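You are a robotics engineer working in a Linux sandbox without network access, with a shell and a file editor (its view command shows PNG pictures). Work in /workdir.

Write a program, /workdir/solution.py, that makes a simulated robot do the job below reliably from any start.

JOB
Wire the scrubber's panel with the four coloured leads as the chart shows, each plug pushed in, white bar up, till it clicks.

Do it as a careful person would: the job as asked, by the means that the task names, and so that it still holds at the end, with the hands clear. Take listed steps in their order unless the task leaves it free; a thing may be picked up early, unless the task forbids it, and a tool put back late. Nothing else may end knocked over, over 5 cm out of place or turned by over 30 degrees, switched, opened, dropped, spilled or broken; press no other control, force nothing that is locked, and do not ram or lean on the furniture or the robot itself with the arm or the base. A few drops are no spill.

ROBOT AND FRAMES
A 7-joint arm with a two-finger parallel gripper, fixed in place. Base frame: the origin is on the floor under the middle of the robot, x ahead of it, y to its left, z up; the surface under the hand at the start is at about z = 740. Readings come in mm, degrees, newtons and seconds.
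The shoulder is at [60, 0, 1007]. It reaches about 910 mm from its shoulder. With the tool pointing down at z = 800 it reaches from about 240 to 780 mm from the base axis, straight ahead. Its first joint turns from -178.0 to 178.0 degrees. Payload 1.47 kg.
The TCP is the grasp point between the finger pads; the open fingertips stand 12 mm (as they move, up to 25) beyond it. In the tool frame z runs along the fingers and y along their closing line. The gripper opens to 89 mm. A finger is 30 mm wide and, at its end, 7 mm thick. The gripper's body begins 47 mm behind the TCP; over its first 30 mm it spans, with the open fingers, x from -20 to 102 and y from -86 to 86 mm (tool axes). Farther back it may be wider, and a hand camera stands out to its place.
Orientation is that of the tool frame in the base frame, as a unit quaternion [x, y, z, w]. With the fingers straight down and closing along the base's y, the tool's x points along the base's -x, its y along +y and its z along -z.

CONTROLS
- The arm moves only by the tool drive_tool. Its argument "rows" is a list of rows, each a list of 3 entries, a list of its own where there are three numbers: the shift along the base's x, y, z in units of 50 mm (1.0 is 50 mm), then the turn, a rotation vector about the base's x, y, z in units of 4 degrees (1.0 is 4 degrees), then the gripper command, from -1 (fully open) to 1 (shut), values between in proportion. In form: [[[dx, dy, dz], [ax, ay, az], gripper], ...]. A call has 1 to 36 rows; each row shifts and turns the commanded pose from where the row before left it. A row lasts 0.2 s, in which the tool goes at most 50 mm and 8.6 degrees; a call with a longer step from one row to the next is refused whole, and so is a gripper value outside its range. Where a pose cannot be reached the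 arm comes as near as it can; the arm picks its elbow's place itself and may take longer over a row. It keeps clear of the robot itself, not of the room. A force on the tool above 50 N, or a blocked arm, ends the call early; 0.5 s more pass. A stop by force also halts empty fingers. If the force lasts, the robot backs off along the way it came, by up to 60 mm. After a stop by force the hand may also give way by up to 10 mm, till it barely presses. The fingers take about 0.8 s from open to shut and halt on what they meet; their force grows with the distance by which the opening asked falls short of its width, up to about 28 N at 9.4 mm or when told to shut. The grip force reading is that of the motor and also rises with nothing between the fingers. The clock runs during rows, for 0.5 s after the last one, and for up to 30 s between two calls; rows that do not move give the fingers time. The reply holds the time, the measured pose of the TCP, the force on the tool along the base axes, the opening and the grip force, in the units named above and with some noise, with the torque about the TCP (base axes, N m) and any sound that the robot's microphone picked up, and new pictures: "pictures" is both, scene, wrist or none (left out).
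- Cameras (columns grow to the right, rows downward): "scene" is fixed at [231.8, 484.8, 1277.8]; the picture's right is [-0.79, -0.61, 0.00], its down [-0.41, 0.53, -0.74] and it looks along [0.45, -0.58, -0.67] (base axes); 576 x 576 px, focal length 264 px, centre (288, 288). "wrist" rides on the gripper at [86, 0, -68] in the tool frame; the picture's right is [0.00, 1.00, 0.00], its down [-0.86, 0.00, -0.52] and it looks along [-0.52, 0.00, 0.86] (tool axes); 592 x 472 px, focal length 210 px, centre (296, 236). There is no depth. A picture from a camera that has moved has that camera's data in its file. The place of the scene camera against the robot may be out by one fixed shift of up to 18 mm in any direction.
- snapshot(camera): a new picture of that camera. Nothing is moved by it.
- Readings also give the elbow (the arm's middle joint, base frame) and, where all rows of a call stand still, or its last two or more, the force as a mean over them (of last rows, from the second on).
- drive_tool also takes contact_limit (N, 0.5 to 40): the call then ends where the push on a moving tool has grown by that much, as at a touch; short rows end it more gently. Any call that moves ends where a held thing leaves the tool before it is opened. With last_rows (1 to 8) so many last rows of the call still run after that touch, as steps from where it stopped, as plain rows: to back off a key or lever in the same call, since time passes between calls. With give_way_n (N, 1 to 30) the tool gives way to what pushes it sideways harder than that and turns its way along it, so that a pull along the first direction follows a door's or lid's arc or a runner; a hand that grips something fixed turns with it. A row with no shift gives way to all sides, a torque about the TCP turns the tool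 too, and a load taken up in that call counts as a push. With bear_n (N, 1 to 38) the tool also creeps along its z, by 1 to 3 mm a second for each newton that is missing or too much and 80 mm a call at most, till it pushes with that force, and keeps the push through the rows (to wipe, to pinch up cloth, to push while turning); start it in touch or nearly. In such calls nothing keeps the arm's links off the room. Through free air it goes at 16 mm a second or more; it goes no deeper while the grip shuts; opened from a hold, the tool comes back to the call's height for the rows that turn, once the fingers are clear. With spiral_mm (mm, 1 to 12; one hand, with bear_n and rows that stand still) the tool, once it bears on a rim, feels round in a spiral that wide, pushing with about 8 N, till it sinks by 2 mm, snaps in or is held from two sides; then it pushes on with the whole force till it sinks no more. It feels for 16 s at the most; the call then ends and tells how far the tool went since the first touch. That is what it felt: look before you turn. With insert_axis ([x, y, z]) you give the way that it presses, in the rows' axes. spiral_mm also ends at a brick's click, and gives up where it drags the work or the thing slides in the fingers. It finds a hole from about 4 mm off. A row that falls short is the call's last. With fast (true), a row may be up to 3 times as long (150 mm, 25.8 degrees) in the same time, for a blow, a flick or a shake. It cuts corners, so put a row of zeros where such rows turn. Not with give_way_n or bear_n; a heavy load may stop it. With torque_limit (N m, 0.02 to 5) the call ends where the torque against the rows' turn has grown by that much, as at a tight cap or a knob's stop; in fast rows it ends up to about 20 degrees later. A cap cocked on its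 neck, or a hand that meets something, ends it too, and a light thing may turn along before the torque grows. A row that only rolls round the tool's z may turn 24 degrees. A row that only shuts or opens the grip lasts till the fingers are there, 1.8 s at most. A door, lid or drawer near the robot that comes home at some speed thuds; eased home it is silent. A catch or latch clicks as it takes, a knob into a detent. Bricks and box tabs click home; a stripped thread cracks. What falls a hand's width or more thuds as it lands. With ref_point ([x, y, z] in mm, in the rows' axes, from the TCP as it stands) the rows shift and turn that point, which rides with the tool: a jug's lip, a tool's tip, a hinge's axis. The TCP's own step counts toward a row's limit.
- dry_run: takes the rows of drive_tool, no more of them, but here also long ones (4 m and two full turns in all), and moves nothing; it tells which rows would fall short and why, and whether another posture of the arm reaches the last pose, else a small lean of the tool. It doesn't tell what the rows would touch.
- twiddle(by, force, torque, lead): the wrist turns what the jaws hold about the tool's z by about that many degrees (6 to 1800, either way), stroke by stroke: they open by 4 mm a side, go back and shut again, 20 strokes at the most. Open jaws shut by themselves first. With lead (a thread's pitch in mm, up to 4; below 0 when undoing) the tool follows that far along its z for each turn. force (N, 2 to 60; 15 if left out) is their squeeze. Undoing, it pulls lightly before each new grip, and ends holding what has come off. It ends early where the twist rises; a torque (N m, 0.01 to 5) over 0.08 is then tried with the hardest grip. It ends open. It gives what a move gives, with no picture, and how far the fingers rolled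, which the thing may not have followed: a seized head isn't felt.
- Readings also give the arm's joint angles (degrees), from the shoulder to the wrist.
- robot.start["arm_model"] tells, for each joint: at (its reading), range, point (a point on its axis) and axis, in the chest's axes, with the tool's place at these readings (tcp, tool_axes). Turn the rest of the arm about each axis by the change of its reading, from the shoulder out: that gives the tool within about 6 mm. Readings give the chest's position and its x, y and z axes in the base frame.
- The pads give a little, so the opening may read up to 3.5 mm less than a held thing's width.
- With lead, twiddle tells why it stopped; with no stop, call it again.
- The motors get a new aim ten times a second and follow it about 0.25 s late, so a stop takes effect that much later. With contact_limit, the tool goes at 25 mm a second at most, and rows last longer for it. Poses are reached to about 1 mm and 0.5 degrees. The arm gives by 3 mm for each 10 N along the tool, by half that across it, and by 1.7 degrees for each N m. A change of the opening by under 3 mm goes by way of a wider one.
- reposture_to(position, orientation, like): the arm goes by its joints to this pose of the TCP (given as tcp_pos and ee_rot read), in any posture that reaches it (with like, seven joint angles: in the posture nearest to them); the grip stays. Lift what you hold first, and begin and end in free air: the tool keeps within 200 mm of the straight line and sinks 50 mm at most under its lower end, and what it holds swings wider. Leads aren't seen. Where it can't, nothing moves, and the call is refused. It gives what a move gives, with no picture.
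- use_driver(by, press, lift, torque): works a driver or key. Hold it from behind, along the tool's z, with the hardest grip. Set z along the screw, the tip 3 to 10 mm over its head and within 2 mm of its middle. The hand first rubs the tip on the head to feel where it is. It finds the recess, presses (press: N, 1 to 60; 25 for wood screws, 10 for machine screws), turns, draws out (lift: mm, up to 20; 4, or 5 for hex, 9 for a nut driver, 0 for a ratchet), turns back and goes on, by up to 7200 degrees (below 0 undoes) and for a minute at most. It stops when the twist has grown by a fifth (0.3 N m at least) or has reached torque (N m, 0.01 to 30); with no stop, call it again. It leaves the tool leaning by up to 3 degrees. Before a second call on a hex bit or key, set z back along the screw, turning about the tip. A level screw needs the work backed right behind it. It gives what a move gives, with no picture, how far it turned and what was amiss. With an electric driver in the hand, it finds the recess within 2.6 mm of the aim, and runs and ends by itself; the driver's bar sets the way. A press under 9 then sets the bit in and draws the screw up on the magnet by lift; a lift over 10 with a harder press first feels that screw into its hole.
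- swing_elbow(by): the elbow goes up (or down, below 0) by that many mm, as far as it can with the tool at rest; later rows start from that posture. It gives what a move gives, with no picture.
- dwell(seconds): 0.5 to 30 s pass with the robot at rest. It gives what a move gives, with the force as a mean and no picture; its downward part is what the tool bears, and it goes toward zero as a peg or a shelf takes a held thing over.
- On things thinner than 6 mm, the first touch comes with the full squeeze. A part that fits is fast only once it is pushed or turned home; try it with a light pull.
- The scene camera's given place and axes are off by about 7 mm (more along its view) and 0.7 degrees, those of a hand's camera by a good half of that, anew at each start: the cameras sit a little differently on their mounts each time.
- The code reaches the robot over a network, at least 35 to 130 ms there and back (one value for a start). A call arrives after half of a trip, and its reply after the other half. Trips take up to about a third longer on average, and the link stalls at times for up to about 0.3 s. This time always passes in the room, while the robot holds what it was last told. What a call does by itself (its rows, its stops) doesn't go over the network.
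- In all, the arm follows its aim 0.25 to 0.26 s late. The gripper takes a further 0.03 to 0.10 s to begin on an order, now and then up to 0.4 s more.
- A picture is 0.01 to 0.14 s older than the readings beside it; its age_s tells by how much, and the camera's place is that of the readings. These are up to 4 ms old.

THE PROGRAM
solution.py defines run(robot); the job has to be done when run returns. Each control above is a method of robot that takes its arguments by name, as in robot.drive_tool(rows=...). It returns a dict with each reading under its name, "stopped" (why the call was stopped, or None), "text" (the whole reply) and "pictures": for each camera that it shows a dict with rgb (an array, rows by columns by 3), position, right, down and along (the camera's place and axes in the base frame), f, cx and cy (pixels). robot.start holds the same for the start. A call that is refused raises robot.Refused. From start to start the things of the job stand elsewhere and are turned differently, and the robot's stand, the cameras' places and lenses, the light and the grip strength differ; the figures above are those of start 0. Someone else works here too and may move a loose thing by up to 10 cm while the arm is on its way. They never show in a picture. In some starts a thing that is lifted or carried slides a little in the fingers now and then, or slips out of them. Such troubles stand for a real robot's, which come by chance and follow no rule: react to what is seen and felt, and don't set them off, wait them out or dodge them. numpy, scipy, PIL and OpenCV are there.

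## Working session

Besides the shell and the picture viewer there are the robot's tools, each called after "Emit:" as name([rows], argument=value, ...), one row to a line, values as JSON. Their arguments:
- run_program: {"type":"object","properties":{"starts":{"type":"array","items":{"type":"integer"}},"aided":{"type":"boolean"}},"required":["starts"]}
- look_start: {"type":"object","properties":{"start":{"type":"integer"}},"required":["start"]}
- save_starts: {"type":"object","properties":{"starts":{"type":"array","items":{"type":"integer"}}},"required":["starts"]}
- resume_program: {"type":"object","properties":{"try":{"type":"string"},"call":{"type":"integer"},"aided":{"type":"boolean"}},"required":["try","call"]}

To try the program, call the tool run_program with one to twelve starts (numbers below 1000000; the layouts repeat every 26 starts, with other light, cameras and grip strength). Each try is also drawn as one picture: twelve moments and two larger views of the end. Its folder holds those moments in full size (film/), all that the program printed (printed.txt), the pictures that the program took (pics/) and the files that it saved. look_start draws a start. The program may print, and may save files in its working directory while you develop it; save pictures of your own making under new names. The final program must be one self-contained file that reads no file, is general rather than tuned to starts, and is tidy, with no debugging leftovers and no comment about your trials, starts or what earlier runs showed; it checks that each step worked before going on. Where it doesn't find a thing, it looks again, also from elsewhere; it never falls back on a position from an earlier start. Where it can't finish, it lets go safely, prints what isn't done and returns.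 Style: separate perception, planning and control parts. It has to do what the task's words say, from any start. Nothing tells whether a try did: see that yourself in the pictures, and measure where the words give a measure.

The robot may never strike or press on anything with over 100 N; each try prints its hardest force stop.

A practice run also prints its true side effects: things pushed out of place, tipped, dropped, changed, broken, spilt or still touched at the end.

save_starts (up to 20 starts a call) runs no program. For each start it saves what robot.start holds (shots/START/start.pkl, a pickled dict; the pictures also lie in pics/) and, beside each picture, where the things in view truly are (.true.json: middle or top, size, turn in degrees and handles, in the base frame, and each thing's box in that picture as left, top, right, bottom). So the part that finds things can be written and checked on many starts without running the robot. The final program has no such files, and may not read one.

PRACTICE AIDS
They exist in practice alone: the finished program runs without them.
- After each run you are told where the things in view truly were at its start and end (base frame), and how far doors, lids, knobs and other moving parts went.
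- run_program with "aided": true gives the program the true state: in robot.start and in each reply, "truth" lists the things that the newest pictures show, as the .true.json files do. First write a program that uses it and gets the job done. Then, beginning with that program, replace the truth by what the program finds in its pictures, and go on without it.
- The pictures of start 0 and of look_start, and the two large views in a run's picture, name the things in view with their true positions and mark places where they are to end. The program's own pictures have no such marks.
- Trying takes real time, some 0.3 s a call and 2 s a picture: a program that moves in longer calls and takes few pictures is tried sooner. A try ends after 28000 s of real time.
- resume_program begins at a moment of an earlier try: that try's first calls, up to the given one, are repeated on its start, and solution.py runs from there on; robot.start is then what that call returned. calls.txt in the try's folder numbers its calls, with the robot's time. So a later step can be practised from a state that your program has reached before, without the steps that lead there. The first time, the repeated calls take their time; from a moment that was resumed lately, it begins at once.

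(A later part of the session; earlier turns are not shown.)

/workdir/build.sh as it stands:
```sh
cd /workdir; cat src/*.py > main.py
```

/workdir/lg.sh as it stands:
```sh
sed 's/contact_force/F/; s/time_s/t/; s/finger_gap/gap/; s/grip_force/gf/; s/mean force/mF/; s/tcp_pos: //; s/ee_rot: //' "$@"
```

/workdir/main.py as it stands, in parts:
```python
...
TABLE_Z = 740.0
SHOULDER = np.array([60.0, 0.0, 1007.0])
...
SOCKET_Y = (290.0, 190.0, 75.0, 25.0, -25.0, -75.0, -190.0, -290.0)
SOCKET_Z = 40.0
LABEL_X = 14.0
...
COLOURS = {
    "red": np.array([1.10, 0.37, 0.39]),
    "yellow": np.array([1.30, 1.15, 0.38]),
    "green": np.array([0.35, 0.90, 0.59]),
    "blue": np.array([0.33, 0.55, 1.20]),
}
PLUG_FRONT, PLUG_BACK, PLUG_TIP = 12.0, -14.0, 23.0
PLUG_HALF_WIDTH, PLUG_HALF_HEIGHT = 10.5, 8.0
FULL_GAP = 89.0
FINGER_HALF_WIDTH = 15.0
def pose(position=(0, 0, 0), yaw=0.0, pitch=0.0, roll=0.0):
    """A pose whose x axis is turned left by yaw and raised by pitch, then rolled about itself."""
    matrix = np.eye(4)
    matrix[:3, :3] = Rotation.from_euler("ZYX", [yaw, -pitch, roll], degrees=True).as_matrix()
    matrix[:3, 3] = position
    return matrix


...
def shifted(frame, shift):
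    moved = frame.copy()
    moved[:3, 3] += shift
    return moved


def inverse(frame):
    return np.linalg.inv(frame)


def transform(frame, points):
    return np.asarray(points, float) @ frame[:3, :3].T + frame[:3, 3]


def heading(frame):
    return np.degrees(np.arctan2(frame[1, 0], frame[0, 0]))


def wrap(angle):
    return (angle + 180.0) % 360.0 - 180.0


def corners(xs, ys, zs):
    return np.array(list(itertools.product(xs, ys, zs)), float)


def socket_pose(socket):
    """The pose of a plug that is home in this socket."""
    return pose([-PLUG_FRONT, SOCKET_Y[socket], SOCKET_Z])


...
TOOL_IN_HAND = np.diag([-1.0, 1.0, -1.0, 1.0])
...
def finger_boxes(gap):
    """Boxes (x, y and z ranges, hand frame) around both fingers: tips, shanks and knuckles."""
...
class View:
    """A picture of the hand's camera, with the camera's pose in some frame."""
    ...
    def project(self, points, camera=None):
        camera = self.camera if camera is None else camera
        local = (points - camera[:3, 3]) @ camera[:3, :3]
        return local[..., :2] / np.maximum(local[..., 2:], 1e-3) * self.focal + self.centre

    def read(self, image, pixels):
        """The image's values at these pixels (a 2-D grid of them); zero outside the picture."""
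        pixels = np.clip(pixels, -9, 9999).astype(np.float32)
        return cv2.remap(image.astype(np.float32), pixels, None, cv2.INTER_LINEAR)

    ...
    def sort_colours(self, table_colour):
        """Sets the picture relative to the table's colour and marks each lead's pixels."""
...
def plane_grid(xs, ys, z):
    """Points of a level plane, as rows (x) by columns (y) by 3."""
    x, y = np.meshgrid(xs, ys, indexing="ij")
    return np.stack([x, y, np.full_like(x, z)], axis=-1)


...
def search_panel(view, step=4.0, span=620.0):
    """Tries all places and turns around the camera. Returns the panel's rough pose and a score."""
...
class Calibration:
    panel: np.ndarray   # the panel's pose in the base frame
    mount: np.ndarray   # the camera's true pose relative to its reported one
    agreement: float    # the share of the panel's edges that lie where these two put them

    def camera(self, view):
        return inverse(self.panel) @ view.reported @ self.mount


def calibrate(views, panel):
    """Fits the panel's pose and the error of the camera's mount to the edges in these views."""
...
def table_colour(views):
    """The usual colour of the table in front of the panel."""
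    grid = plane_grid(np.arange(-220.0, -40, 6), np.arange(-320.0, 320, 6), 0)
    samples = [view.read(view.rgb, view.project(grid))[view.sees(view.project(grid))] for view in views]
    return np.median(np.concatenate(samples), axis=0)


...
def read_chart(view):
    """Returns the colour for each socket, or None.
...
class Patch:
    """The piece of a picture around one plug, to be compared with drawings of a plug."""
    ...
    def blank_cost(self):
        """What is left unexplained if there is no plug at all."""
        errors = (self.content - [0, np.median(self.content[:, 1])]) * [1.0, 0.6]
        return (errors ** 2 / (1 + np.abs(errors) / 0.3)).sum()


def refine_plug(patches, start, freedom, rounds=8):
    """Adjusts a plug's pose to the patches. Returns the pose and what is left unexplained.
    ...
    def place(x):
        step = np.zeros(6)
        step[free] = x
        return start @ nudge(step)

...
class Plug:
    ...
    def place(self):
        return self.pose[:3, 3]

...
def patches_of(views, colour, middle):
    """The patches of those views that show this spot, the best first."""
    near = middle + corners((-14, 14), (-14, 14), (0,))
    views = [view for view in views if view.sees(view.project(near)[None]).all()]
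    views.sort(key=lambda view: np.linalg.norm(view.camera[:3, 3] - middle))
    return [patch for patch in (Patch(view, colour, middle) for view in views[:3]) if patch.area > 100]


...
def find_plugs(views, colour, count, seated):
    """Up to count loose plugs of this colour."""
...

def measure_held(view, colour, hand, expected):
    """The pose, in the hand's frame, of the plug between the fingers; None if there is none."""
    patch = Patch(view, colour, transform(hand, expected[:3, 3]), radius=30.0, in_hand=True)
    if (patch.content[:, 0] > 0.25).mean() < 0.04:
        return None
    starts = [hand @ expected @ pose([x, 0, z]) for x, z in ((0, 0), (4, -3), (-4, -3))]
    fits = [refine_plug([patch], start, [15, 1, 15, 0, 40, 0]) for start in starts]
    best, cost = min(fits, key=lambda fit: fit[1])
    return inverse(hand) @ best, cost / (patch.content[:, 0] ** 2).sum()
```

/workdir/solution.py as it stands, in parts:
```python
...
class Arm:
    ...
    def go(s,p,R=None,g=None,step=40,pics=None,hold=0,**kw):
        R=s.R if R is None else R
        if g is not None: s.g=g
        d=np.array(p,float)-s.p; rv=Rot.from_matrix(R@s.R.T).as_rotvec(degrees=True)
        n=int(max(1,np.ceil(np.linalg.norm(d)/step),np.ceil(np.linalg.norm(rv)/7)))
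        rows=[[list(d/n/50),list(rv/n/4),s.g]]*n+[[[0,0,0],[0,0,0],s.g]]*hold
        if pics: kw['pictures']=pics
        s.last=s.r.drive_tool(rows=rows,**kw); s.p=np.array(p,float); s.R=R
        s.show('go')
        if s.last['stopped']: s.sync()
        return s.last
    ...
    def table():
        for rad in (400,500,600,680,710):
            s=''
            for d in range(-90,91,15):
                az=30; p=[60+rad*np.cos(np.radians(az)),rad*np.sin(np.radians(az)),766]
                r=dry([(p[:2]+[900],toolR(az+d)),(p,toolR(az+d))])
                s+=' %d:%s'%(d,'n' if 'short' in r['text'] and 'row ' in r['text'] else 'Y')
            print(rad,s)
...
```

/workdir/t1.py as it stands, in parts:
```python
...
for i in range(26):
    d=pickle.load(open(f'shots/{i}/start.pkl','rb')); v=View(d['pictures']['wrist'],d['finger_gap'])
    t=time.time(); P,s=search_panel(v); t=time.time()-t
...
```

```bash
cd /workdir; python3 - <<'E'
s=open('src/c_plugs.py').read()
i=s.index('def measure_held')
s=s[:i]+'''def measure_held(view, colour, hand, expected):
    """The pose, in the hand's frame, of the plug between the fingers; None if there is none.

    One picture tells the plug's bearing and pitch well but not its distance, so along the line
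    of sight the plug is put as near as can be to where it is expected.
    """
    patch = Patch(view, colour, transform(hand, expected[:3, 3]), radius=30.0, in_hand=True)
    if (patch.content[:, 0] > 0.25).mean() < 0.04:
        return None
    starts = [hand @ expected @ pose([x, 0, z]) for x, z in ((0, 0), (4, 3), (-4, -4))]
    fits = [refine_plug([patch], start, [15, 1, 15, 0, 40, 0]) for start in starts]
    held = inverse(hand) @ min(fits, key=lambda fit: fit[1])[0]
    sight = held[:3, 3] - transform(inverse(hand), view.camera[:3, 3])
    sight /= np.linalg.norm(sight)
    log("   held raw", held[:3, 3].round(2), "depth", round(sight @ (expected[:3, 3] - held[:3, 3]), 2))
    return shifted(held, sight * (sight @ (expected[:3, 3] - held[:3, 3])))


# ---- What lies on the table ----------------------------------------------------------

class HeightMap:
    """Heights above the table in front of the panel, in cells of 2 mm."""

    XS, YS = np.arange(-420.0, 120, 2), np.arange(-720.0, 720, 2)

    def __init__(self, heights=None):
        self.heights = np.zeros((len(self.XS), len(self.YS)), np.float32) if heights is None else heights

    def cells(self, points):
        return (np.asarray(points)[..., :2] - [self.XS[0], self.YS[0]]) / 2

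    def at(self, points):
        cells = np.round(self.cells(points)).astype(int)
        return self.heights[np.clip(cells[..., 0], 0, len(self.XS) - 1),
                            np.clip(cells[..., 1], 0, len(self.YS) - 1)]

    def outline(self, points):
        mask = np.zeros(self.heights.shape, np.uint8)
        hull = cv2.convexHull(np.round(self.cells(points)[:, ::-1] * 16).astype(np.int32))
        return cv2.fillConvexPoly(mask, hull, 1, shift=4) > 0

    def add(self, points):
        """Adds a convex solid, given by its corners, with all that is under it."""
        inside = self.outline(points)
        self.heights[inside] = np.maximum(self.heights[inside], points[:, 2].max())


def map_leads(views):
    """Where each lead lies and how high: a place is taken where all views agree on its colour."""
    levels = np.arange(-9.0, 58, 3)
    names = list(COLOURS)
    codes, boxes = [], []
    for view in views:
        code = np.where(view.free, 1, 0).astype(np.uint8)
        for grow in (3, 1):
            for index, name in enumerate(names):
                mask = cv2.dilate(view.leads[name].astype(np.uint8), np.ones((grow, grow), np.uint8))
                code[(mask > 0) & view.free] = 2 + index
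        codes.append(code)
    xs = HeightMap.XS[HeightMap.XS < 10]
    count, moment = np.zeros((2, len(names), len(xs), len(HeightMap.YS)), np.float32)
    lone = np.zeros(count.shape, bool)
    for level in levels:
        grid = plane_grid(xs, HeightMap.YS, level).astype(np.float32)
        seen = []
        for view, code in zip(views, codes):
            pixels = np.clip(view.project(grid), -9, 9999).astype(np.float32)
            near = np.abs(HeightMap.YS - view.camera[1, 3]) < 1.3 * view.camera[2, 3]
            seen.append(cv2.remap(code, pixels, None, cv2.INTER_NEAREST) * near)
        seen = np.array(seen)
        empty = (seen == 1).any(axis=0)
        for index in range(len(names)):
            votes = (seen == 2 + index).sum(axis=0) * ~empty
            count[index] += votes > 1
            moment[index] += (votes > 1) * level
            if level == 3:
                lone[index] = votes == 1
    middle = np.where(count > 0, moment / np.maximum(count, 1), np.where(lone, 2.0, -9.0))
    maps = {name: HeightMap() for name in names}
    for name, height in zip(names, middle):
        maps[name].heights[:len(xs)] = np.where(height > -4, np.maximum(height + 2, 4), 0)
    return maps
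'''
s=s.replace("    codes, boxes = [], []\n","    codes = []\n")
open('src/c_plugs.py','w').write(s)
E
cat > src/d_planning.py <<'E'


# ======================================================================================
# Planning
# ======================================================================================

CARRY_Z = 74.0          # a carried plug passes over those that are already in
SAFE_Z = 150.0          # at this height the hand passes over the whole panel
LEAD_SPAN = 300.0       # how far apart a lead's plugs may be without a pull on its cable


class Reach:
    """What the arm can reach.

    The last joint's stop lies just where the camera faces the robot, so the wrist is always
    wound to one side (+1 or -1) of it, and gets only a little past the stop by swinging the elbow.
    """

    UPPER_ARM, FOREARM, FOREARM_KINK, WRIST_OFFSET, WRIST_TO_TCP = 297.7, 351.2, 12.75, 76.0, 247.0

    def __init__(self, panel):
        self.panel = panel

    def slack(self, hand, side):
        """Positive if the arm reaches this pose with room to spare; in about degrees."""
        hand = self.panel @ hand
        turns = -side * np.radians(np.arange(8.0, 150, 6))
        outward = np.outer(np.cos(turns), hand[:3, 0]) + np.outer(np.sin(turns), hand[:3, 1])
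        arm = hand[:3, 3] + self.WRIST_TO_TCP * hand[:3, 2] - self.WRIST_OFFSET * outward - SHOULDER
        length = np.linalg.norm(arm, axis=1)
        cosine = (self.FOREARM ** 2 + length ** 2 - self.UPPER_ARM ** 2) / (2 * self.FOREARM * length)
        swing = np.degrees(np.arccos(np.clip(cosine, -1, 1))) + self.FOREARM_KINK
        across = (np.cross(outward, hand[:3, 2]) * arm).sum(axis=1)
        needed = np.abs(np.degrees(np.arctan2(across, (outward * arm).sum(axis=1))))
        return np.minimum.reduce([0.82 * swing - needed, (638 - length) / 2, (length - 200) / 2]).max()

    def best_side(self, hands):
        """The side that serves all these poses best, and its slack."""
        return max(((side, min(self.slack(hand, side) for hand in hands)) for side in (1, -1)),
                   key=lambda choice: choice[1])

    def bearing(self, place):
        """The direction from the shoulder to this place."""
        offset = place - transform(inverse(self.panel), SHOULDER)
        return np.degrees(np.arctan2(offset[1], offset[0]))

    def viewpoint(self, camera, side, yaw=0.0, pitch=0.0):
        """A pose of the hand that puts the camera here, turned as nearly as it can be as asked."""
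        toward = np.sign(wrap(self.bearing(camera) + 30 * side - yaw))
        choices = [(turn + 2 * lean, pose(camera, yaw + toward * turn, pitch + lean) @ pose([86, 0, -68]))
                   for turn in range(0, 91, 6) for lean in range(0, 31, 6)]
        return min(choices, key=lambda c: c[0] + 30 * max(0, 2 - self.slack(c[1], side)))[1]


def hand_underside(gap):
    """Points all over the undersides of the hand's parts."""
    body = [((-22, 22), (-gap / 2 - 50, gap / 2 + 50), (42, 0)), ((-104, -20), (-28, 28), (46, 0)),
            ((-60, 60), (-50, 50), (85, 0))]
    points = []
    for index, ((x0, x1), (y0, y1), (z, _)) in enumerate(finger_boxes(gap) + body):
        step = 2.5 if z < -10 else 6.0
        xs, ys = (np.linspace(a, b, int((b - a) / step) + 2) for a, b in ((x0, x1), (y0, y1)))
        points.append(plane_grid(xs, ys, z).reshape(-1, 3))
    return np.concatenate(points)


def plug_outline(plug, margin=0.0):
    """Corner points around a plug's body, and around its whole length."""
    wide, high = PLUG_HALF_WIDTH + margin, PLUG_HALF_HEIGHT
    return transform(plug, np.concatenate([
        corners((PLUG_BACK - margin, PLUG_TIP + margin), (-wide, wide), (-high, high)),
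        corners((-23 - margin,), (-3 - margin, 3 + margin), (0,))]))


class Table:
    """What stands and lies in the hand's way."""

    def __init__(self, leads, plugs, seated):
        self.leads, self.plugs, self.seated = leads, plugs, seated
        self.fixed = HeightMap()
        self.fixed.add(corners((1, 120), (-344, 344), (7,)))
        self.fixed.add(corners((LABEL_X - 3, 120), (-333, 333), (92,)))
        self.fixed.add(corners((48, 120), (-333, 333), (125,)))
        for socket, y in enumerate(SOCKET_Y):
            self.fixed.add(corners((-1, LABEL_X), (y - 17, y + 17), (SOCKET_Z + 15,)))
            if socket in seated:
                self.fixed.add(plug_outline(socket_pose(socket), 2))

    def without(self, plug):
        """The solid things and the cables, this plug and the start of its cable left out."""
        solid = HeightMap(self.fixed.heights.copy())
        own = self.leads[plug.colour].heights.copy()
        own[solid.outline(plug_outline(plug.pose, 6))] = 0
        own[solid.outline(transform(plug.pose, corners((-36, -20), (-7, 7), (0,))))] = 0
        others = [lead.heights for colour, lead in self.leads.items() if colour != plug.colour]
        for other in self.plugs:
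            if other is not plug:
                solid.add(plug_outline(other.pose, 0.5))
        return solid, HeightMap(np.maximum.reduce(others + [own]))


@dataclass
class Grasp:
    plug: Plug
    hand: np.ndarray
    gap: float          # the opening with which the fingers come down
    cost: float
    proper: bool        # whether the plug can be pushed in with this grasp

    @property
    def held(self):
        """The plug's pose in the hand once the fingers have squared it."""
        held = inverse(self.hand) @ self.plug.pose
        forward = held[:3, 0] * [1, 0, 1] / np.hypot(held[0, 0], held[2, 0])
        across = np.array([0.0, 1.0, 0.0])
        side = np.abs(held[1, 1:3]).argmax()
        across *= np.sign(held[1, 1 + side])
        axes = [forward, across, np.cross(forward, across)] if side == 0 else \
               [forward, np.cross(across, forward), across]
        held[:3, :3], held[1, 3] = np.stack(axes, axis=1), 0
        return held


def hand_at(place, yaw, lean, tip_height, front, roll=0.0):
    """The hand whose shut fingers end this high, with their front corner this far past a place."""
    hand = pose([0, 0, 0], yaw, lean, roll)
    tips = transform(hand, corners((-FINGER_HALF_WIDTH, FINGER_HALF_WIDTH), (-16, 16), (-25,)))
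    ahead = pose(yaw=yaw)[:3, 0]
    sideways = pose(yaw=yaw)[:3, 1]
    shift = ahead * (front - (tips @ ahead).max()) - sideways * (transform(hand, [0, 0, -20]) @ sideways)
    return shifted(hand, shift + [place[0], place[1], tip_height - tips[:, 2].min()])


def grasps(plug, table):
    """The ways to take this plug that hit nothing solid, the best first."""
    solid, cables = table.without(plug)
    upright = abs(plug.roll) < 25 and abs(plug.pitch) < 15
    width = 16.0 if 45 < abs(plug.roll) < 135 else 22.0
    floor = max(0.0, plug.place[2] - (PLUG_HALF_WIDTH if width == 16 else PLUG_HALF_HEIGHT) - 1)
    found = []
    for room, room_cost in ((14, 0), (9, 1), (5, 4)):
        gap = width + room
        underside = hand_underside(gap)
        between = plane_grid(np.linspace(-15, 15, 13), np.linspace(-gap / 2, gap / 2, 13), -25.0).reshape(-1, 3)
        for back, lean, (front, front_cost), (tip, tip_cost) in itertools.product(
                (0, 180), (0, 8, 14, 20), ((9.5, 0), (5, 1.5), (0, 4), (-6, 8), (18, 3), (28, 8)),
                ((1.5, 0), (6.0, 2))):
            if (back and lean) or (lean > 10 and (tip > 2 or front < 5)):
                continue
            hand = hand_at(plug.place, heading(plug.pose) + back, lean, floor + tip, front + 2 * bool(back))
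            points = transform(hand, underside)
            if (solid.at(points) > points[:, 2]).any():
                continue
            points = np.concatenate([points, transform(hand, between)])
            snags = np.clip((cables.at(points) - points[:, 2] - 1) / 4, 0, 1).sum()
            proper = upright and not back and 0 <= front < 10
            found.append(Grasp(plug, hand, gap, room_cost + front_cost + tip_cost + 0.1 * lean + 0.6 * snags, proper))
    return sorted(found, key=lambda grasp: grasp.cost)


@dataclass
class Step:
    """One thing to do: take a plug, and put it into a socket or lay it down elsewhere."""
    grasp: Grasp
    side: int
    cost: float
    socket: int = None
    release: np.ndarray = None


def plan_insertion(options, socket, reach):
    """The best of these grasps with which the arm also reaches the socket."""
    steps = []
    for grasp in options:
        if grasp.proper and (not steps or grasp.cost < min(step.cost for step in steps)):
            home = socket_pose(socket) @ inverse(grasp.held)
            hands = [grasp.hand, shifted(grasp.hand, [0, 0, 70]), shifted(home, [5, 0, 0]),
                     shifted(home, [-50, 0, 40])]
            side, slack = reach.best_side(hands)
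            if slack > 0:
                steps.append(Step(grasp, side, grasp.cost + 0.3 * max(0, 6 - slack), socket))
    return min(steps, key=lambda step: step.cost, default=None)


def plan_laying(options, socket, partner, table, reach):
    """A way to lay the plug down at a free place from which it can be put into its socket."""
    if not options:
        return None
    plug = options[0].plug
    solid, cables = table.without(plug)
    patch = plane_grid(np.arange(-30.0, 31, 3), np.arange(-30.0, 31, 3), 0).reshape(-1, 3)
    places = []
    for x, y, yaw in itertools.product(range(-220, -69, 25), range(-150, 151, 25), range(-45, 46, 15)):
        spot = pose([x, SOCKET_Y[socket] + y, PLUG_HALF_HEIGHT], yaw)
        points = transform(spot, patch)
        if solid.at(points).any():
            continue
        cost = 0.05 * (cables.at(points) > 0).sum() + 0.015 * np.linalg.norm(spot[:3, 3] - plug.place)
        cost += 0.03 * abs(yaw) + 0.1 * max(0, np.linalg.norm(spot[:3, 3] - partner) - LEAD_SPAN + 60)
        places.append((cost, spot))
    places.sort(key=lambda place: place[0])
    usable = []
    for cost, spot in places[:150]:
        again = [Grasp(Plug(plug.colour, spot, 1), hand_at(spot[:3, 3], heading(spot), lean, 1.5, 9.5), 36, 0, True)
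                 for lean in (0, 14, 20)]
        onward = plan_insertion(again, socket, reach)
        if onward:
            usable.append((cost + 2 * onward.cost, spot))
        if len(usable) == 40:
            break
    steps = []
    for grasp in options:
        if steps and grasp.cost > min(step.cost for step in steps):
            break
        start = [grasp.hand, shifted(grasp.hand, [0, 0, 70])]
        if reach.best_side(start)[1] <= 0:
            continue
        for cost, spot in usable:
            release = shifted(spot @ inverse(grasp.held), [0, 0, 1.5])
            side, slack = reach.best_side(start + [release])
            if slack > 0:
                steps.append(Step(grasp, side, grasp.cost + cost, release=release))
    return min(steps, key=lambda step: step.cost, default=None)


def pair_up(plugs, wiring, seated):
    """Gives each loose plug its socket, left to left, and the place of its lead's other end."""
    pairs = []
    for colour in COLOURS:
        sockets = [socket for socket, wanted in enumerate(wiring) if wanted == colour]
        empty = [socket for socket in sockets if socket not in seated]
        loose = sorted((plug for plug in plugs if plug.colour == colour), key=lambda plug: -plug.place[1])
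        if len(loose) == len(empty) == 2:
            pairs += [(loose[0], empty[0], loose[1].place), (loose[1], empty[1], loose[0].place)]
        elif loose and empty:
            socket = min(empty, key=lambda socket: abs(SOCKET_Y[socket] - loose[0].place[1]))
            pairs.append((loose[0], socket, socket_pose(sum(sockets) - socket)[:3, 3]))
    return pairs


def plan_step(table, wiring, reach, setbacks):
    """The most promising thing to do next, or None."""
    pairs = pair_up(table.plugs, wiring, table.seated)
    options = [grasps(plug, table) for plug, _, _ in pairs]
    steps = []
    for (plug, socket, partner), ways in zip(pairs, options):
        step = plan_insertion(ways, socket, reach)
        if step:
            drag = np.linalg.norm(socket_pose(socket)[:3, 3] - partner) - LEAD_SPAN + 50
            step.cost += 0.05 * max(0, drag) + 0.02 * (-plug.place[0]) + 6 * setbacks[socket]
            steps.append(step)
    if not any(step.grasp.cost < 12 for step in steps):
        for (plug, socket, partner), ways in zip(pairs, options):
            step = plan_laying(ways, socket, partner, table, reach)
            if step:
                step.cost += 10
                steps.append(step)
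    log("   options", [(s.grasp.plug.colour, s.socket, round(float(s.grasp.cost), 1), round(float(s.cost), 1)) for s in steps])
    return min(steps, key=lambda step: step.cost, default=None)
E
cat > src/e_control.py <<'E'


# ======================================================================================
# Control
# ======================================================================================

class Setback(Exception):
    """A step did not work out; the job goes on from a fresh look."""


class Arm:
    """Moves the hand between poses given in the panel's frame, and takes pictures."""

    def __init__(self, robot):
        self.robot, self.reply = robot, robot.start
        self.frame, self.mount = np.eye(4), np.eye(4)
        self.table_colour = None
        self.grip = -1.0
        self.sounds = ""

    @property
    def hand(self):
        tool = np.eye(4)
        tool[:3, :3] = Rotation.from_quat(self.reply["ee_rot"]).as_matrix()
        tool[:3, 3] = self.reply["tcp_pos"]
        return inverse(self.frame) @ tool @ TOOL_IN_HAND

    @property
    def gap(self):
        return self.reply["finger_gap"]

    @property
    def side(self):
        return 1 if self.reply["joint angles"][6] > 0 else -1

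    def _rows(self, waypoints, stride, turn):
        rows, here = [], self.frame @ self.hand
        for waypoint in waypoints:
            there = self.frame @ waypoint
            shift = there[:3, 3] - here[:3, 3]
            spin = Rotation.from_matrix(there[:3, :3] @ here[:3, :3].T).as_rotvec(degrees=True)
            count = int(np.ceil(max(np.linalg.norm(shift) / stride, np.linalg.norm(spin) / turn, 1)))
            rows += [[(shift / count / 50).tolist(), (spin / count / 4).tolist(), self.grip]] * count
            here = there
        return rows

    def _still(self, count):
        return [[[0, 0, 0], [0, 0, 0], self.grip]] * count

    def _drive(self, rows, **options):
        """Runs rows; returns whether they ran to their end."""
        for first in range(0, len(rows), 36):
            self.reply = self.robot.drive_tool(rows=rows[first:first + 36], **options)
            self.sounds += str(self.reply.get("heard", ""))
            if self.reply.get("heard") or self.reply["stopped"]:
                log("      heard", self.reply.get("heard"), "stop", str(self.reply["stopped"])[:110])
            if self.reply["stopped"]:
                return False
        return True

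    def can_follow(self, *waypoints):
        return "short" not in self.robot.dry_run(rows=self._rows(waypoints, 4000, 60))["text"]

    def move(self, *waypoints, stride=36.0):
        """Goes through free air."""
        if not self._drive(self._rows(waypoints, stride, 7.0) + self._still(1)):
            raise Setback(f"the arm was stopped: {self.reply['stopped']}")
        if np.linalg.norm(self.hand[:3, 3] - waypoints[-1][:3, 3]) > 12:
            raise Setback("the arm fell short")

    def settle(self, target, tolerance=0.6, tries=4):
        """Takes out what is left of the error at a pose."""
        for _ in range(tries):
            error = inverse(target) @ self.hand
            turn = np.degrees(Rotation.from_matrix(error[:3, :3]).magnitude())
            if np.abs(error[:3, 3]).max() < tolerance and turn < 1.5 * tolerance:
                return
            self.move(target)

    def feel(self, target, force, stride=2.5):
        """Goes slowly toward a pose; returns whether something stopped the hand."""
        return not self._drive(self._rows([target], stride, 2.0) + self._still(1), contact_limit=force)

    def open(self, gap, wait=True):
        self.grip = float(np.clip(1 - 2 * gap / FULL_GAP, -1, 1))
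        if wait:
            self._drive(self._still(2))

    def shut(self):
        self.open(0)

    def wind_wrist(self, side, bearing):
        """Goes to the plain posture with the wrist wound to this side, high above the table."""
        base = pose([0, 0, 0], bearing) @ pose([420, 0, 0], 35 * side)
        tool = shifted(base, [SHOULDER[0], 0, TABLE_Z + 260]) @ TOOL_IN_HAND
        self.move(inverse(self.frame) @ pose(tool[:3, 3], bearing + 35 * self.side))
        self.reply = self.robot.reposture_to(
            position=tool[:3, 3].tolist(), orientation=Rotation.from_matrix(tool[:3, :3]).as_quat().tolist(),
            like=[bearing, -5, 0, 115, 0, 70, 145 * side])

    def view_of(self, picture):
        view = View(picture, self.gap)
        view.camera = inverse(self.frame) @ view.reported @ self.mount
        if self.table_colour is not None:
            view.sort_colours(self.table_colour)
        return view

    def look(self):
        self._drive(self._still(1), pictures="wrist")
        return self.view_of(self.reply["pictures"]["wrist"])


class Job:
    """Finds the panel, reads the chart, and then looks, plans and acts until all plugs are in."""

    def __init__(self, robot):
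        self.robot, self.arm = robot, Arm(robot)
        self.reach = self.wiring = None
        self.seated = set()
        self.setbacks = [0] * len(SOCKET_Y)
        self.views, self.plugs = [], []

    # ---- Looking ----

    def look_from(self, camera, yaw=0.0, pitch=0.0):
        hand = self.reach.viewpoint(np.array(camera, float), self.arm.side, yaw, pitch)
        self.travel(hand, self.arm.side)
        return self.arm.look()

    def travel(self, hand, side, *onward):
        """Goes over the panel's height to a pose from which the arm can go on to the others."""
        def route():
            here = self.arm.hand
            return [shifted(end, [0, 0, max(0, SAFE_Z - end[2, 3])]) for end in (here, hand)] + [hand]

        if side != self.arm.side or not self.arm.can_follow(*route(), *onward):
            log("   wind wrist", side, "was", self.arm.side)
            self.arm.move(route()[0])
            self.arm.wind_wrist(side, self.reach.bearing(hand[:3, 3]) + heading(self.arm.frame))
            if not self.arm.can_follow(*route(), *onward):
                raise Setback("out of reach")
        self.arm.move(*route())

    def find_panel(self):
        arm = self.arm
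        rough, score = search_panel(arm.view_of(self.robot.start["pictures"]["wrist"]))
        log("panel rough", rough[:3, 3], heading(rough), score)
        arm.frame, self.reach = rough, Reach(rough)
        side = arm.side
        views = [self.look_from([-190, 0, 215], 0, 12)]
        views += [self.look_from([-130, 150 * side, 215], -10 * side, 0),
                  self.look_from([-170, -170 * side, 210], 45 * side, 10),
                  self.look_from([-200, 0, 170], 10 * side, 35)]
        fit = calibrate(views, rough)
        log("panel", fit.panel[:3, 3].round(2), round(heading(fit.panel), 2), "mount", fit.mount[:3, 3].round(2),
            Rotation.from_matrix(fit.mount[:3, :3]).as_rotvec(degrees=True).round(2), "agreement", round(fit.agreement, 2))
        arm.frame, arm.mount, self.reach = fit.panel, fit.mount, Reach(fit.panel)
        for view in views:
            view.camera = fit.camera(view)
        arm.table_colour = table_colour(views)

    def find_wiring(self):
        for camera, pitch in (([-70, 0, 320], 42), ([-130, 80, 300], 48), ([-130, -80, 300], 48)):
            self.wiring = read_chart(self.look_from(camera, 0, pitch))
            log("wiring", self.wiring)
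            if self.wiring:
                return
        raise Setback("the chart could not be read")

    def survey(self):
        """Looks along the panel and returns what lies on the table."""
        ys = [plug.place[1] for plug in self.plugs] + [SOCKET_Y[s] for s in self.empty()]
        low, high = (min(ys) - 40, max(ys) + 40) if self.plugs else (-380, 380)
        count = max(3, int(np.ceil((high - low) / 170)) + 1)
        ys = (low + high) / 2 + np.linspace(-0.5, 0.5, count) * max(high - low, 220)
        if abs(self.arm.hand[1, 3] - ys[0]) > abs(self.arm.hand[1, 3] - ys[-1]):
            ys = ys[::-1]
        self.arm.open(FULL_GAP, wait=False)
        self.views = [self.look_from([-120 if index % 2 else -220, y, 240]) for index, y in enumerate(ys)]
        self.plugs = []
        for colour in COLOURS:
            count = sum(self.wiring[socket] == colour for socket in self.empty())
            self.plugs += find_plugs(self.views, colour, count, self.seated) if count else []
        for plug in self.plugs:
            log("   plug", describe(plug))
        return Table(map_leads(self.views), self.plugs, self.seated)

    def empty(self):
        return [socket for socket in range(len(SOCKET_Y)) if socket not in self.seated]

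    # ---- Handling ----

    def pick_up(self, step):
        """Takes the step's plug and returns its pose in the hand."""
        arm, grasp = self.arm, step.grasp
        end = step.release if step.socket is None else socket_pose(step.socket) @ inverse(grasp.held)
        arm.open(grasp.gap, wait=False)
        self.travel(shifted(grasp.hand, [0, 0, 65]), step.side, grasp.hand, shifted(end, [0, 0, 40]), end)
        view = arm.look()
        old = grasp.plug
        patch = Patch(view, old.colour, old.place)
        others = patches_of(self.views, old.colour, old.place)[:2]
        alone, cost = refine_plug([patch], old.pose, [15, 15, 0, 0, 0, 30])
        plug = Plug(old.colour, alone, 1 - cost / patch.blank_cost())
        log("   close", describe(plug))
        if plug.match < 0.5 or np.linalg.norm(plug.place - old.place) > 5:
            raise Setback("the plug is no longer where it was")
        plug.pose = refine_plug([patch] + others, alone, [5, 5, 3, 10, 10, 10])[0]
        log("   multi", describe(plug))
        hand = pose(plug.place * [1, 1, 0], heading(plug.pose)) \
            @ inverse(pose(old.place * [1, 1, 0], heading(old.pose))) @ grasp.hand
        above = shifted(hand, [0, 0, 20])
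        arm.move(above, stride=15)
        arm.settle(above, 0.8)
        touched = arm.feel(hand, 6, stride=4)
        if not touched:
            arm.settle(hand, 0.8, tries=1)
        log("   down", touched, (arm.hand[:3, 3] - hand[:3, 3]).round(1))
        if arm.hand[2, 3] - hand[2, 3] > 6:
            raise Setback("something is under the fingers")
        arm.shut()
        held = Grasp(plug, arm.hand, grasp.gap, 0, grasp.proper).held
        log("   gap", arm.gap, arm.reply["grip_force"], "held", held[:3, 3].round(2), round(Plug("", held, 0).pitch, 1))
        if abs(arm.gap - (22 if abs(held[1, 1]) > 0.5 else 16)) > 1.8:
            raise Setback("the fingers did not close on the plug alone")
        return held

    def carry(self, held, goal):
        """Lifts the plug, takes it along the panel and lowers it to this pose."""
        start = self.arm.hand @ held
        lifted = shifted(start, [0, 0, CARRY_Z - start[2, 3]])
        over = shifted(goal, [0, 0, CARRY_Z - goal[2, 3]])
        route = [lifted] + [shifted(end, [min(0, -65 - end[0, 3]), 0, 0]) for end in (lifted, over)] + [over, goal]
        self.arm.move(*[plug @ inverse(held) for plug in route], stride=16)

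    def insert(self, colour, socket, held):
        arm, home = self.arm, socket_pose(socket)
        before = shifted(home, [-17, 0, 0])
        self.carry(held, before)
        seen = measure_held(arm.look(), colour, arm.hand, held)
        if seen is None:
            raise Setback("the plug was lost")
        log("   seen", seen[:3, 3].round(2), round(Plug("", seen, 0).pitch, 1), "gap", arm.gap)
        for y, z in ((0, 0), (0, 2.5), (0, -2.5), (2.5, 0), (-2.5, 0)):
            arm.settle(shifted(before, [0, y, z]) @ inverse(held), 0.5)
            arm.sounds = ""
            log("   at", (arm.hand @ held)[:3, 3].round(1))
            arm.feel(shifted(arm.hand, [17 + 12, 0, 0]), 20, stride=2)
            depth = (arm.hand @ held)[0, 3] - home[0, 3]
            log("   pushed", (arm.hand @ held)[:3, 3].round(1), arm.sounds, arm.reply["contact_force"])
            if "snap" in arm.sounds:
                return
            arm.move(shifted(arm.hand, [-17 - depth, 0, 0]), stride=4)
        raise Setback("the plug would not go in")

    def let_go(self):
        """Opens the fingers a little and takes the hand straight up."""
        arm = self.arm
        if arm.grip > 0.99:
            arm.open(max(arm.gap, 16) + 9)
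        arm.move(shifted(arm.hand, [-2, 0, 25]), shifted(arm.hand, [-10, 0, max(30, SAFE_Z - arm.hand[2, 3])]),
                 stride=20)

    def do_step(self, step):
        plug = step.grasp.plug
        log("STEP", plug.colour, "->", step.socket, "side", step.side, "gap", step.grasp.gap,
            "held", step.grasp.held[:3, 3].round(1), round(Plug("", step.grasp.held, 0).pitch), "t", self.arm.reply["time_s"])
        held = self.pick_up(step)
        if step.socket is None:
            self.carry(held, step.release @ step.grasp.held)
            plug.pose = self.arm.hand @ held
        else:
            self.insert(plug.colour, step.socket, held)
            self.seated.add(step.socket)
            self.plugs.remove(plug)

    def run(self):
        self.find_panel()
        self.find_wiring()
        for _ in range(20):
            if not self.empty():
                break
            step = plan_step(self.survey(), self.wiring, self.reach, self.setbacks)
            if step is None:
                break
            try:
                self.do_step(step)
            except Setback as setback:
                log("SETBACK", setback)
                if step.socket is not None:
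                    self.setbacks[step.socket] += 1
            self.let_go()
        log("END empty:", self.empty())


def describe(plug):
    return "%s %s yaw %.1f pitch %.1f roll %.1f match %.2f" % (
        plug.colour, plug.place.round(1), heading(plug.pose), plug.pitch, plug.roll, plug.match)


def log(*items):
    print(*items)


def run(robot):
    Job(robot).run()
E
sh build.sh; cp main.py solution.py; python3 -c "import main"
```

```text
(no output)
```

Emit:
run_program(starts=[0])

```text
start 0: the program ran to its end; ended at 592 s after 322 calls; force stops 0; side effects: none; picture: runs/008_start0/film.png
truly, at the start (base frame, mm): red lead middle [372.0, 116.0, 743.0]; red plug middle [494.0, 84.0, 748.0], turned 145.0 degrees; red plug middle [429.0, 3.0, 748.0], turned 146.0 degrees; blue lead middle [369.0, 279.0, 743.0]; blue plug middle [489.0, 316.0, 748.0], turned 173.0 degrees; blue plug middle [477.0, 213.0, 748.0], turned 178.0 degrees; yellow lead middle [413.0, -197.0, 743.0]; yellow plug middle [524.0, -138.0, 748.0], turned -179.0 degrees; yellow plug middle [531.0, -241.0, 748.0], turned 180.0 degrees; green lead middle [347.0, -126.0, 745.0]; green plug middle [464.0, -76.0, 748.0], turned -66.0 degrees; green plug middle [460.0, -185.0, 748.0], turned 177.0 degrees
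truly, at the end (base frame, mm): red lead middle [468.0, 107.0, 761.0]; red plug middle [562.0, 240.0, 780.0], turned 179.0 degrees; red plug middle [562.0, -25.0, 780.0], turned -118.0 degrees; blue lead middle [462.0, 13.0, 769.0]; blue plug middle [410.0, 146.0, 748.0], turned -103.0 degrees; blue plug middle [562.0, -74.0, 780.0], turned 105.0 degrees; yellow lead middle [468.0, -106.0, 760.0]; yellow plug middle [562.0, 25.0, 780.0], turned -71.0 degrees; yellow plug middle [562.0, -240.0, 780.0], turned 24.0 degrees; green lead middle [458.0, -232.0, 758.0]; green plug middle [562.0, -125.0, 780.0], turned -73.0 degrees; green plug middle [562.0, -340.0, 780.0], turned 13.0 degrees; wiring chart middle [859.0, -54.0, 910.0], turned -91.0 degrees
0.  -18.1] -1 t 450.6
   close green [-106.4  -41.6    8.4] yaw 57.2 pitch -0.6 roll 1.3 match 0.90
   multi green [-106.8  -41.4    8.5] yaw 57.4 pitch 1.7 roll 2.7 match 0.90
   down False [1.  0.2 0.2]
   gap 22.3 28.0 held [  9.26   0.   -18.27] 1.6
   held raw [ 12.62  -1.08 -20.11] depth -3.7
   seen [  9.83  -1.18 -17.67] 0.8 gap 22.3
   at [-28.7 -74.7  40. ]
      heard snap stop stopped in row 14: the force on the tool changed by as much as was asked; the commanded pose now lies on the r
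   pushed [-12.6 -74.1  39.9] snap [-2.5, 1.8, 0.1]
   plug red [-68.6 132.5   9. ] yaw 14.1 pitch 1.8 roll 4.5 match 0.83
   options [('red', 0, 104.9, 107.0), ('red', None, 76.2, 87.3)]
STEP red -> None side -1 gap 36.0 held [-13.   0. -22.] 2 t 493.0
   wind wrist -1 was 1
   close red [-68.1 132.2   9. ] yaw 13.2 pitch 1.7 roll 4.5 match 0.89
   multi red [-68.3 132.3   9.2] yaw 13.5 pitch 2.1 roll 4.9 match 0.89
      heard None stop stopped in row 6: the force on the tool changed by as much as was asked; the commanded pose now lies on the ro
   down True [1.3 0.5 9.2]
SETBACK something is under the fingers
   plug red [-67.7 129.    8.8] yaw 13.9 pitch 1.4 roll 4.9 match 0.84
   options [('red', 0, 103.6, 105.7), ('red', None, 49.7, 60.9)]
STEP red -> None side -1 gap 36.0 held [-13.    0.  -22.2] 1 t 527.9
   close red [-67.3 129.1   8.8] yaw 13.4 pitch 1.4 roll 4.9 match 0.89
   multi red [-67.5 129.1   9.2] yaw 13.7 pitch 1.6 roll 5.2 match 0.89
   down False [ 0.2  0.6 -0.4]
   gap 22.0 28.2 held [-13.87   0.   -22.34] 1.4
      heard pop stop None
   plug red [-96.4 155.6   8.3] yaw 31.3 pitch 0.6 roll 1.1 match 0.87
   options [('red', 0, 0.6, 3.3)]
STEP red -> 0 side -1 gap 36.0 held [  5.5   0.  -18.2] 1 t 558.6
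   close red [-96.  155.6   8.3] yaw 30.8 pitch 0.6 roll 1.1 match 0.89
   multi red [-96.2 155.7   8.6] yaw 31.2 pitch 1.2 roll 2.2 match 0.89
   down False [ 0.8 -0.2 -0.2]
   gap 21.8 28.0 held [  4.9    0.   -17.77] 1.2
   held raw [  7.48  -1.11 -19.98] depth -3.36
   seen [  5.    -1.21 -17.72] -2.6 gap 21.8
   at [-29.  289.8  39.6]
      heard None stop stopped in row 10: the force on the tool changed by as much as was asked; the commanded pose now lies on the r
   pushed [-23.1 289.8  38.3]  [-3.6, -1.5, -0.1]
   at [-29.3 290.3  42.4]
      heard snap stop stopped in row 15: the force on the tool changed by as much as was asked; the commanded pose now lies on the r
   pushed [-13.5 291.1  41.2] snap [-1.9, 1.6, -0.5]
END empty: []
```

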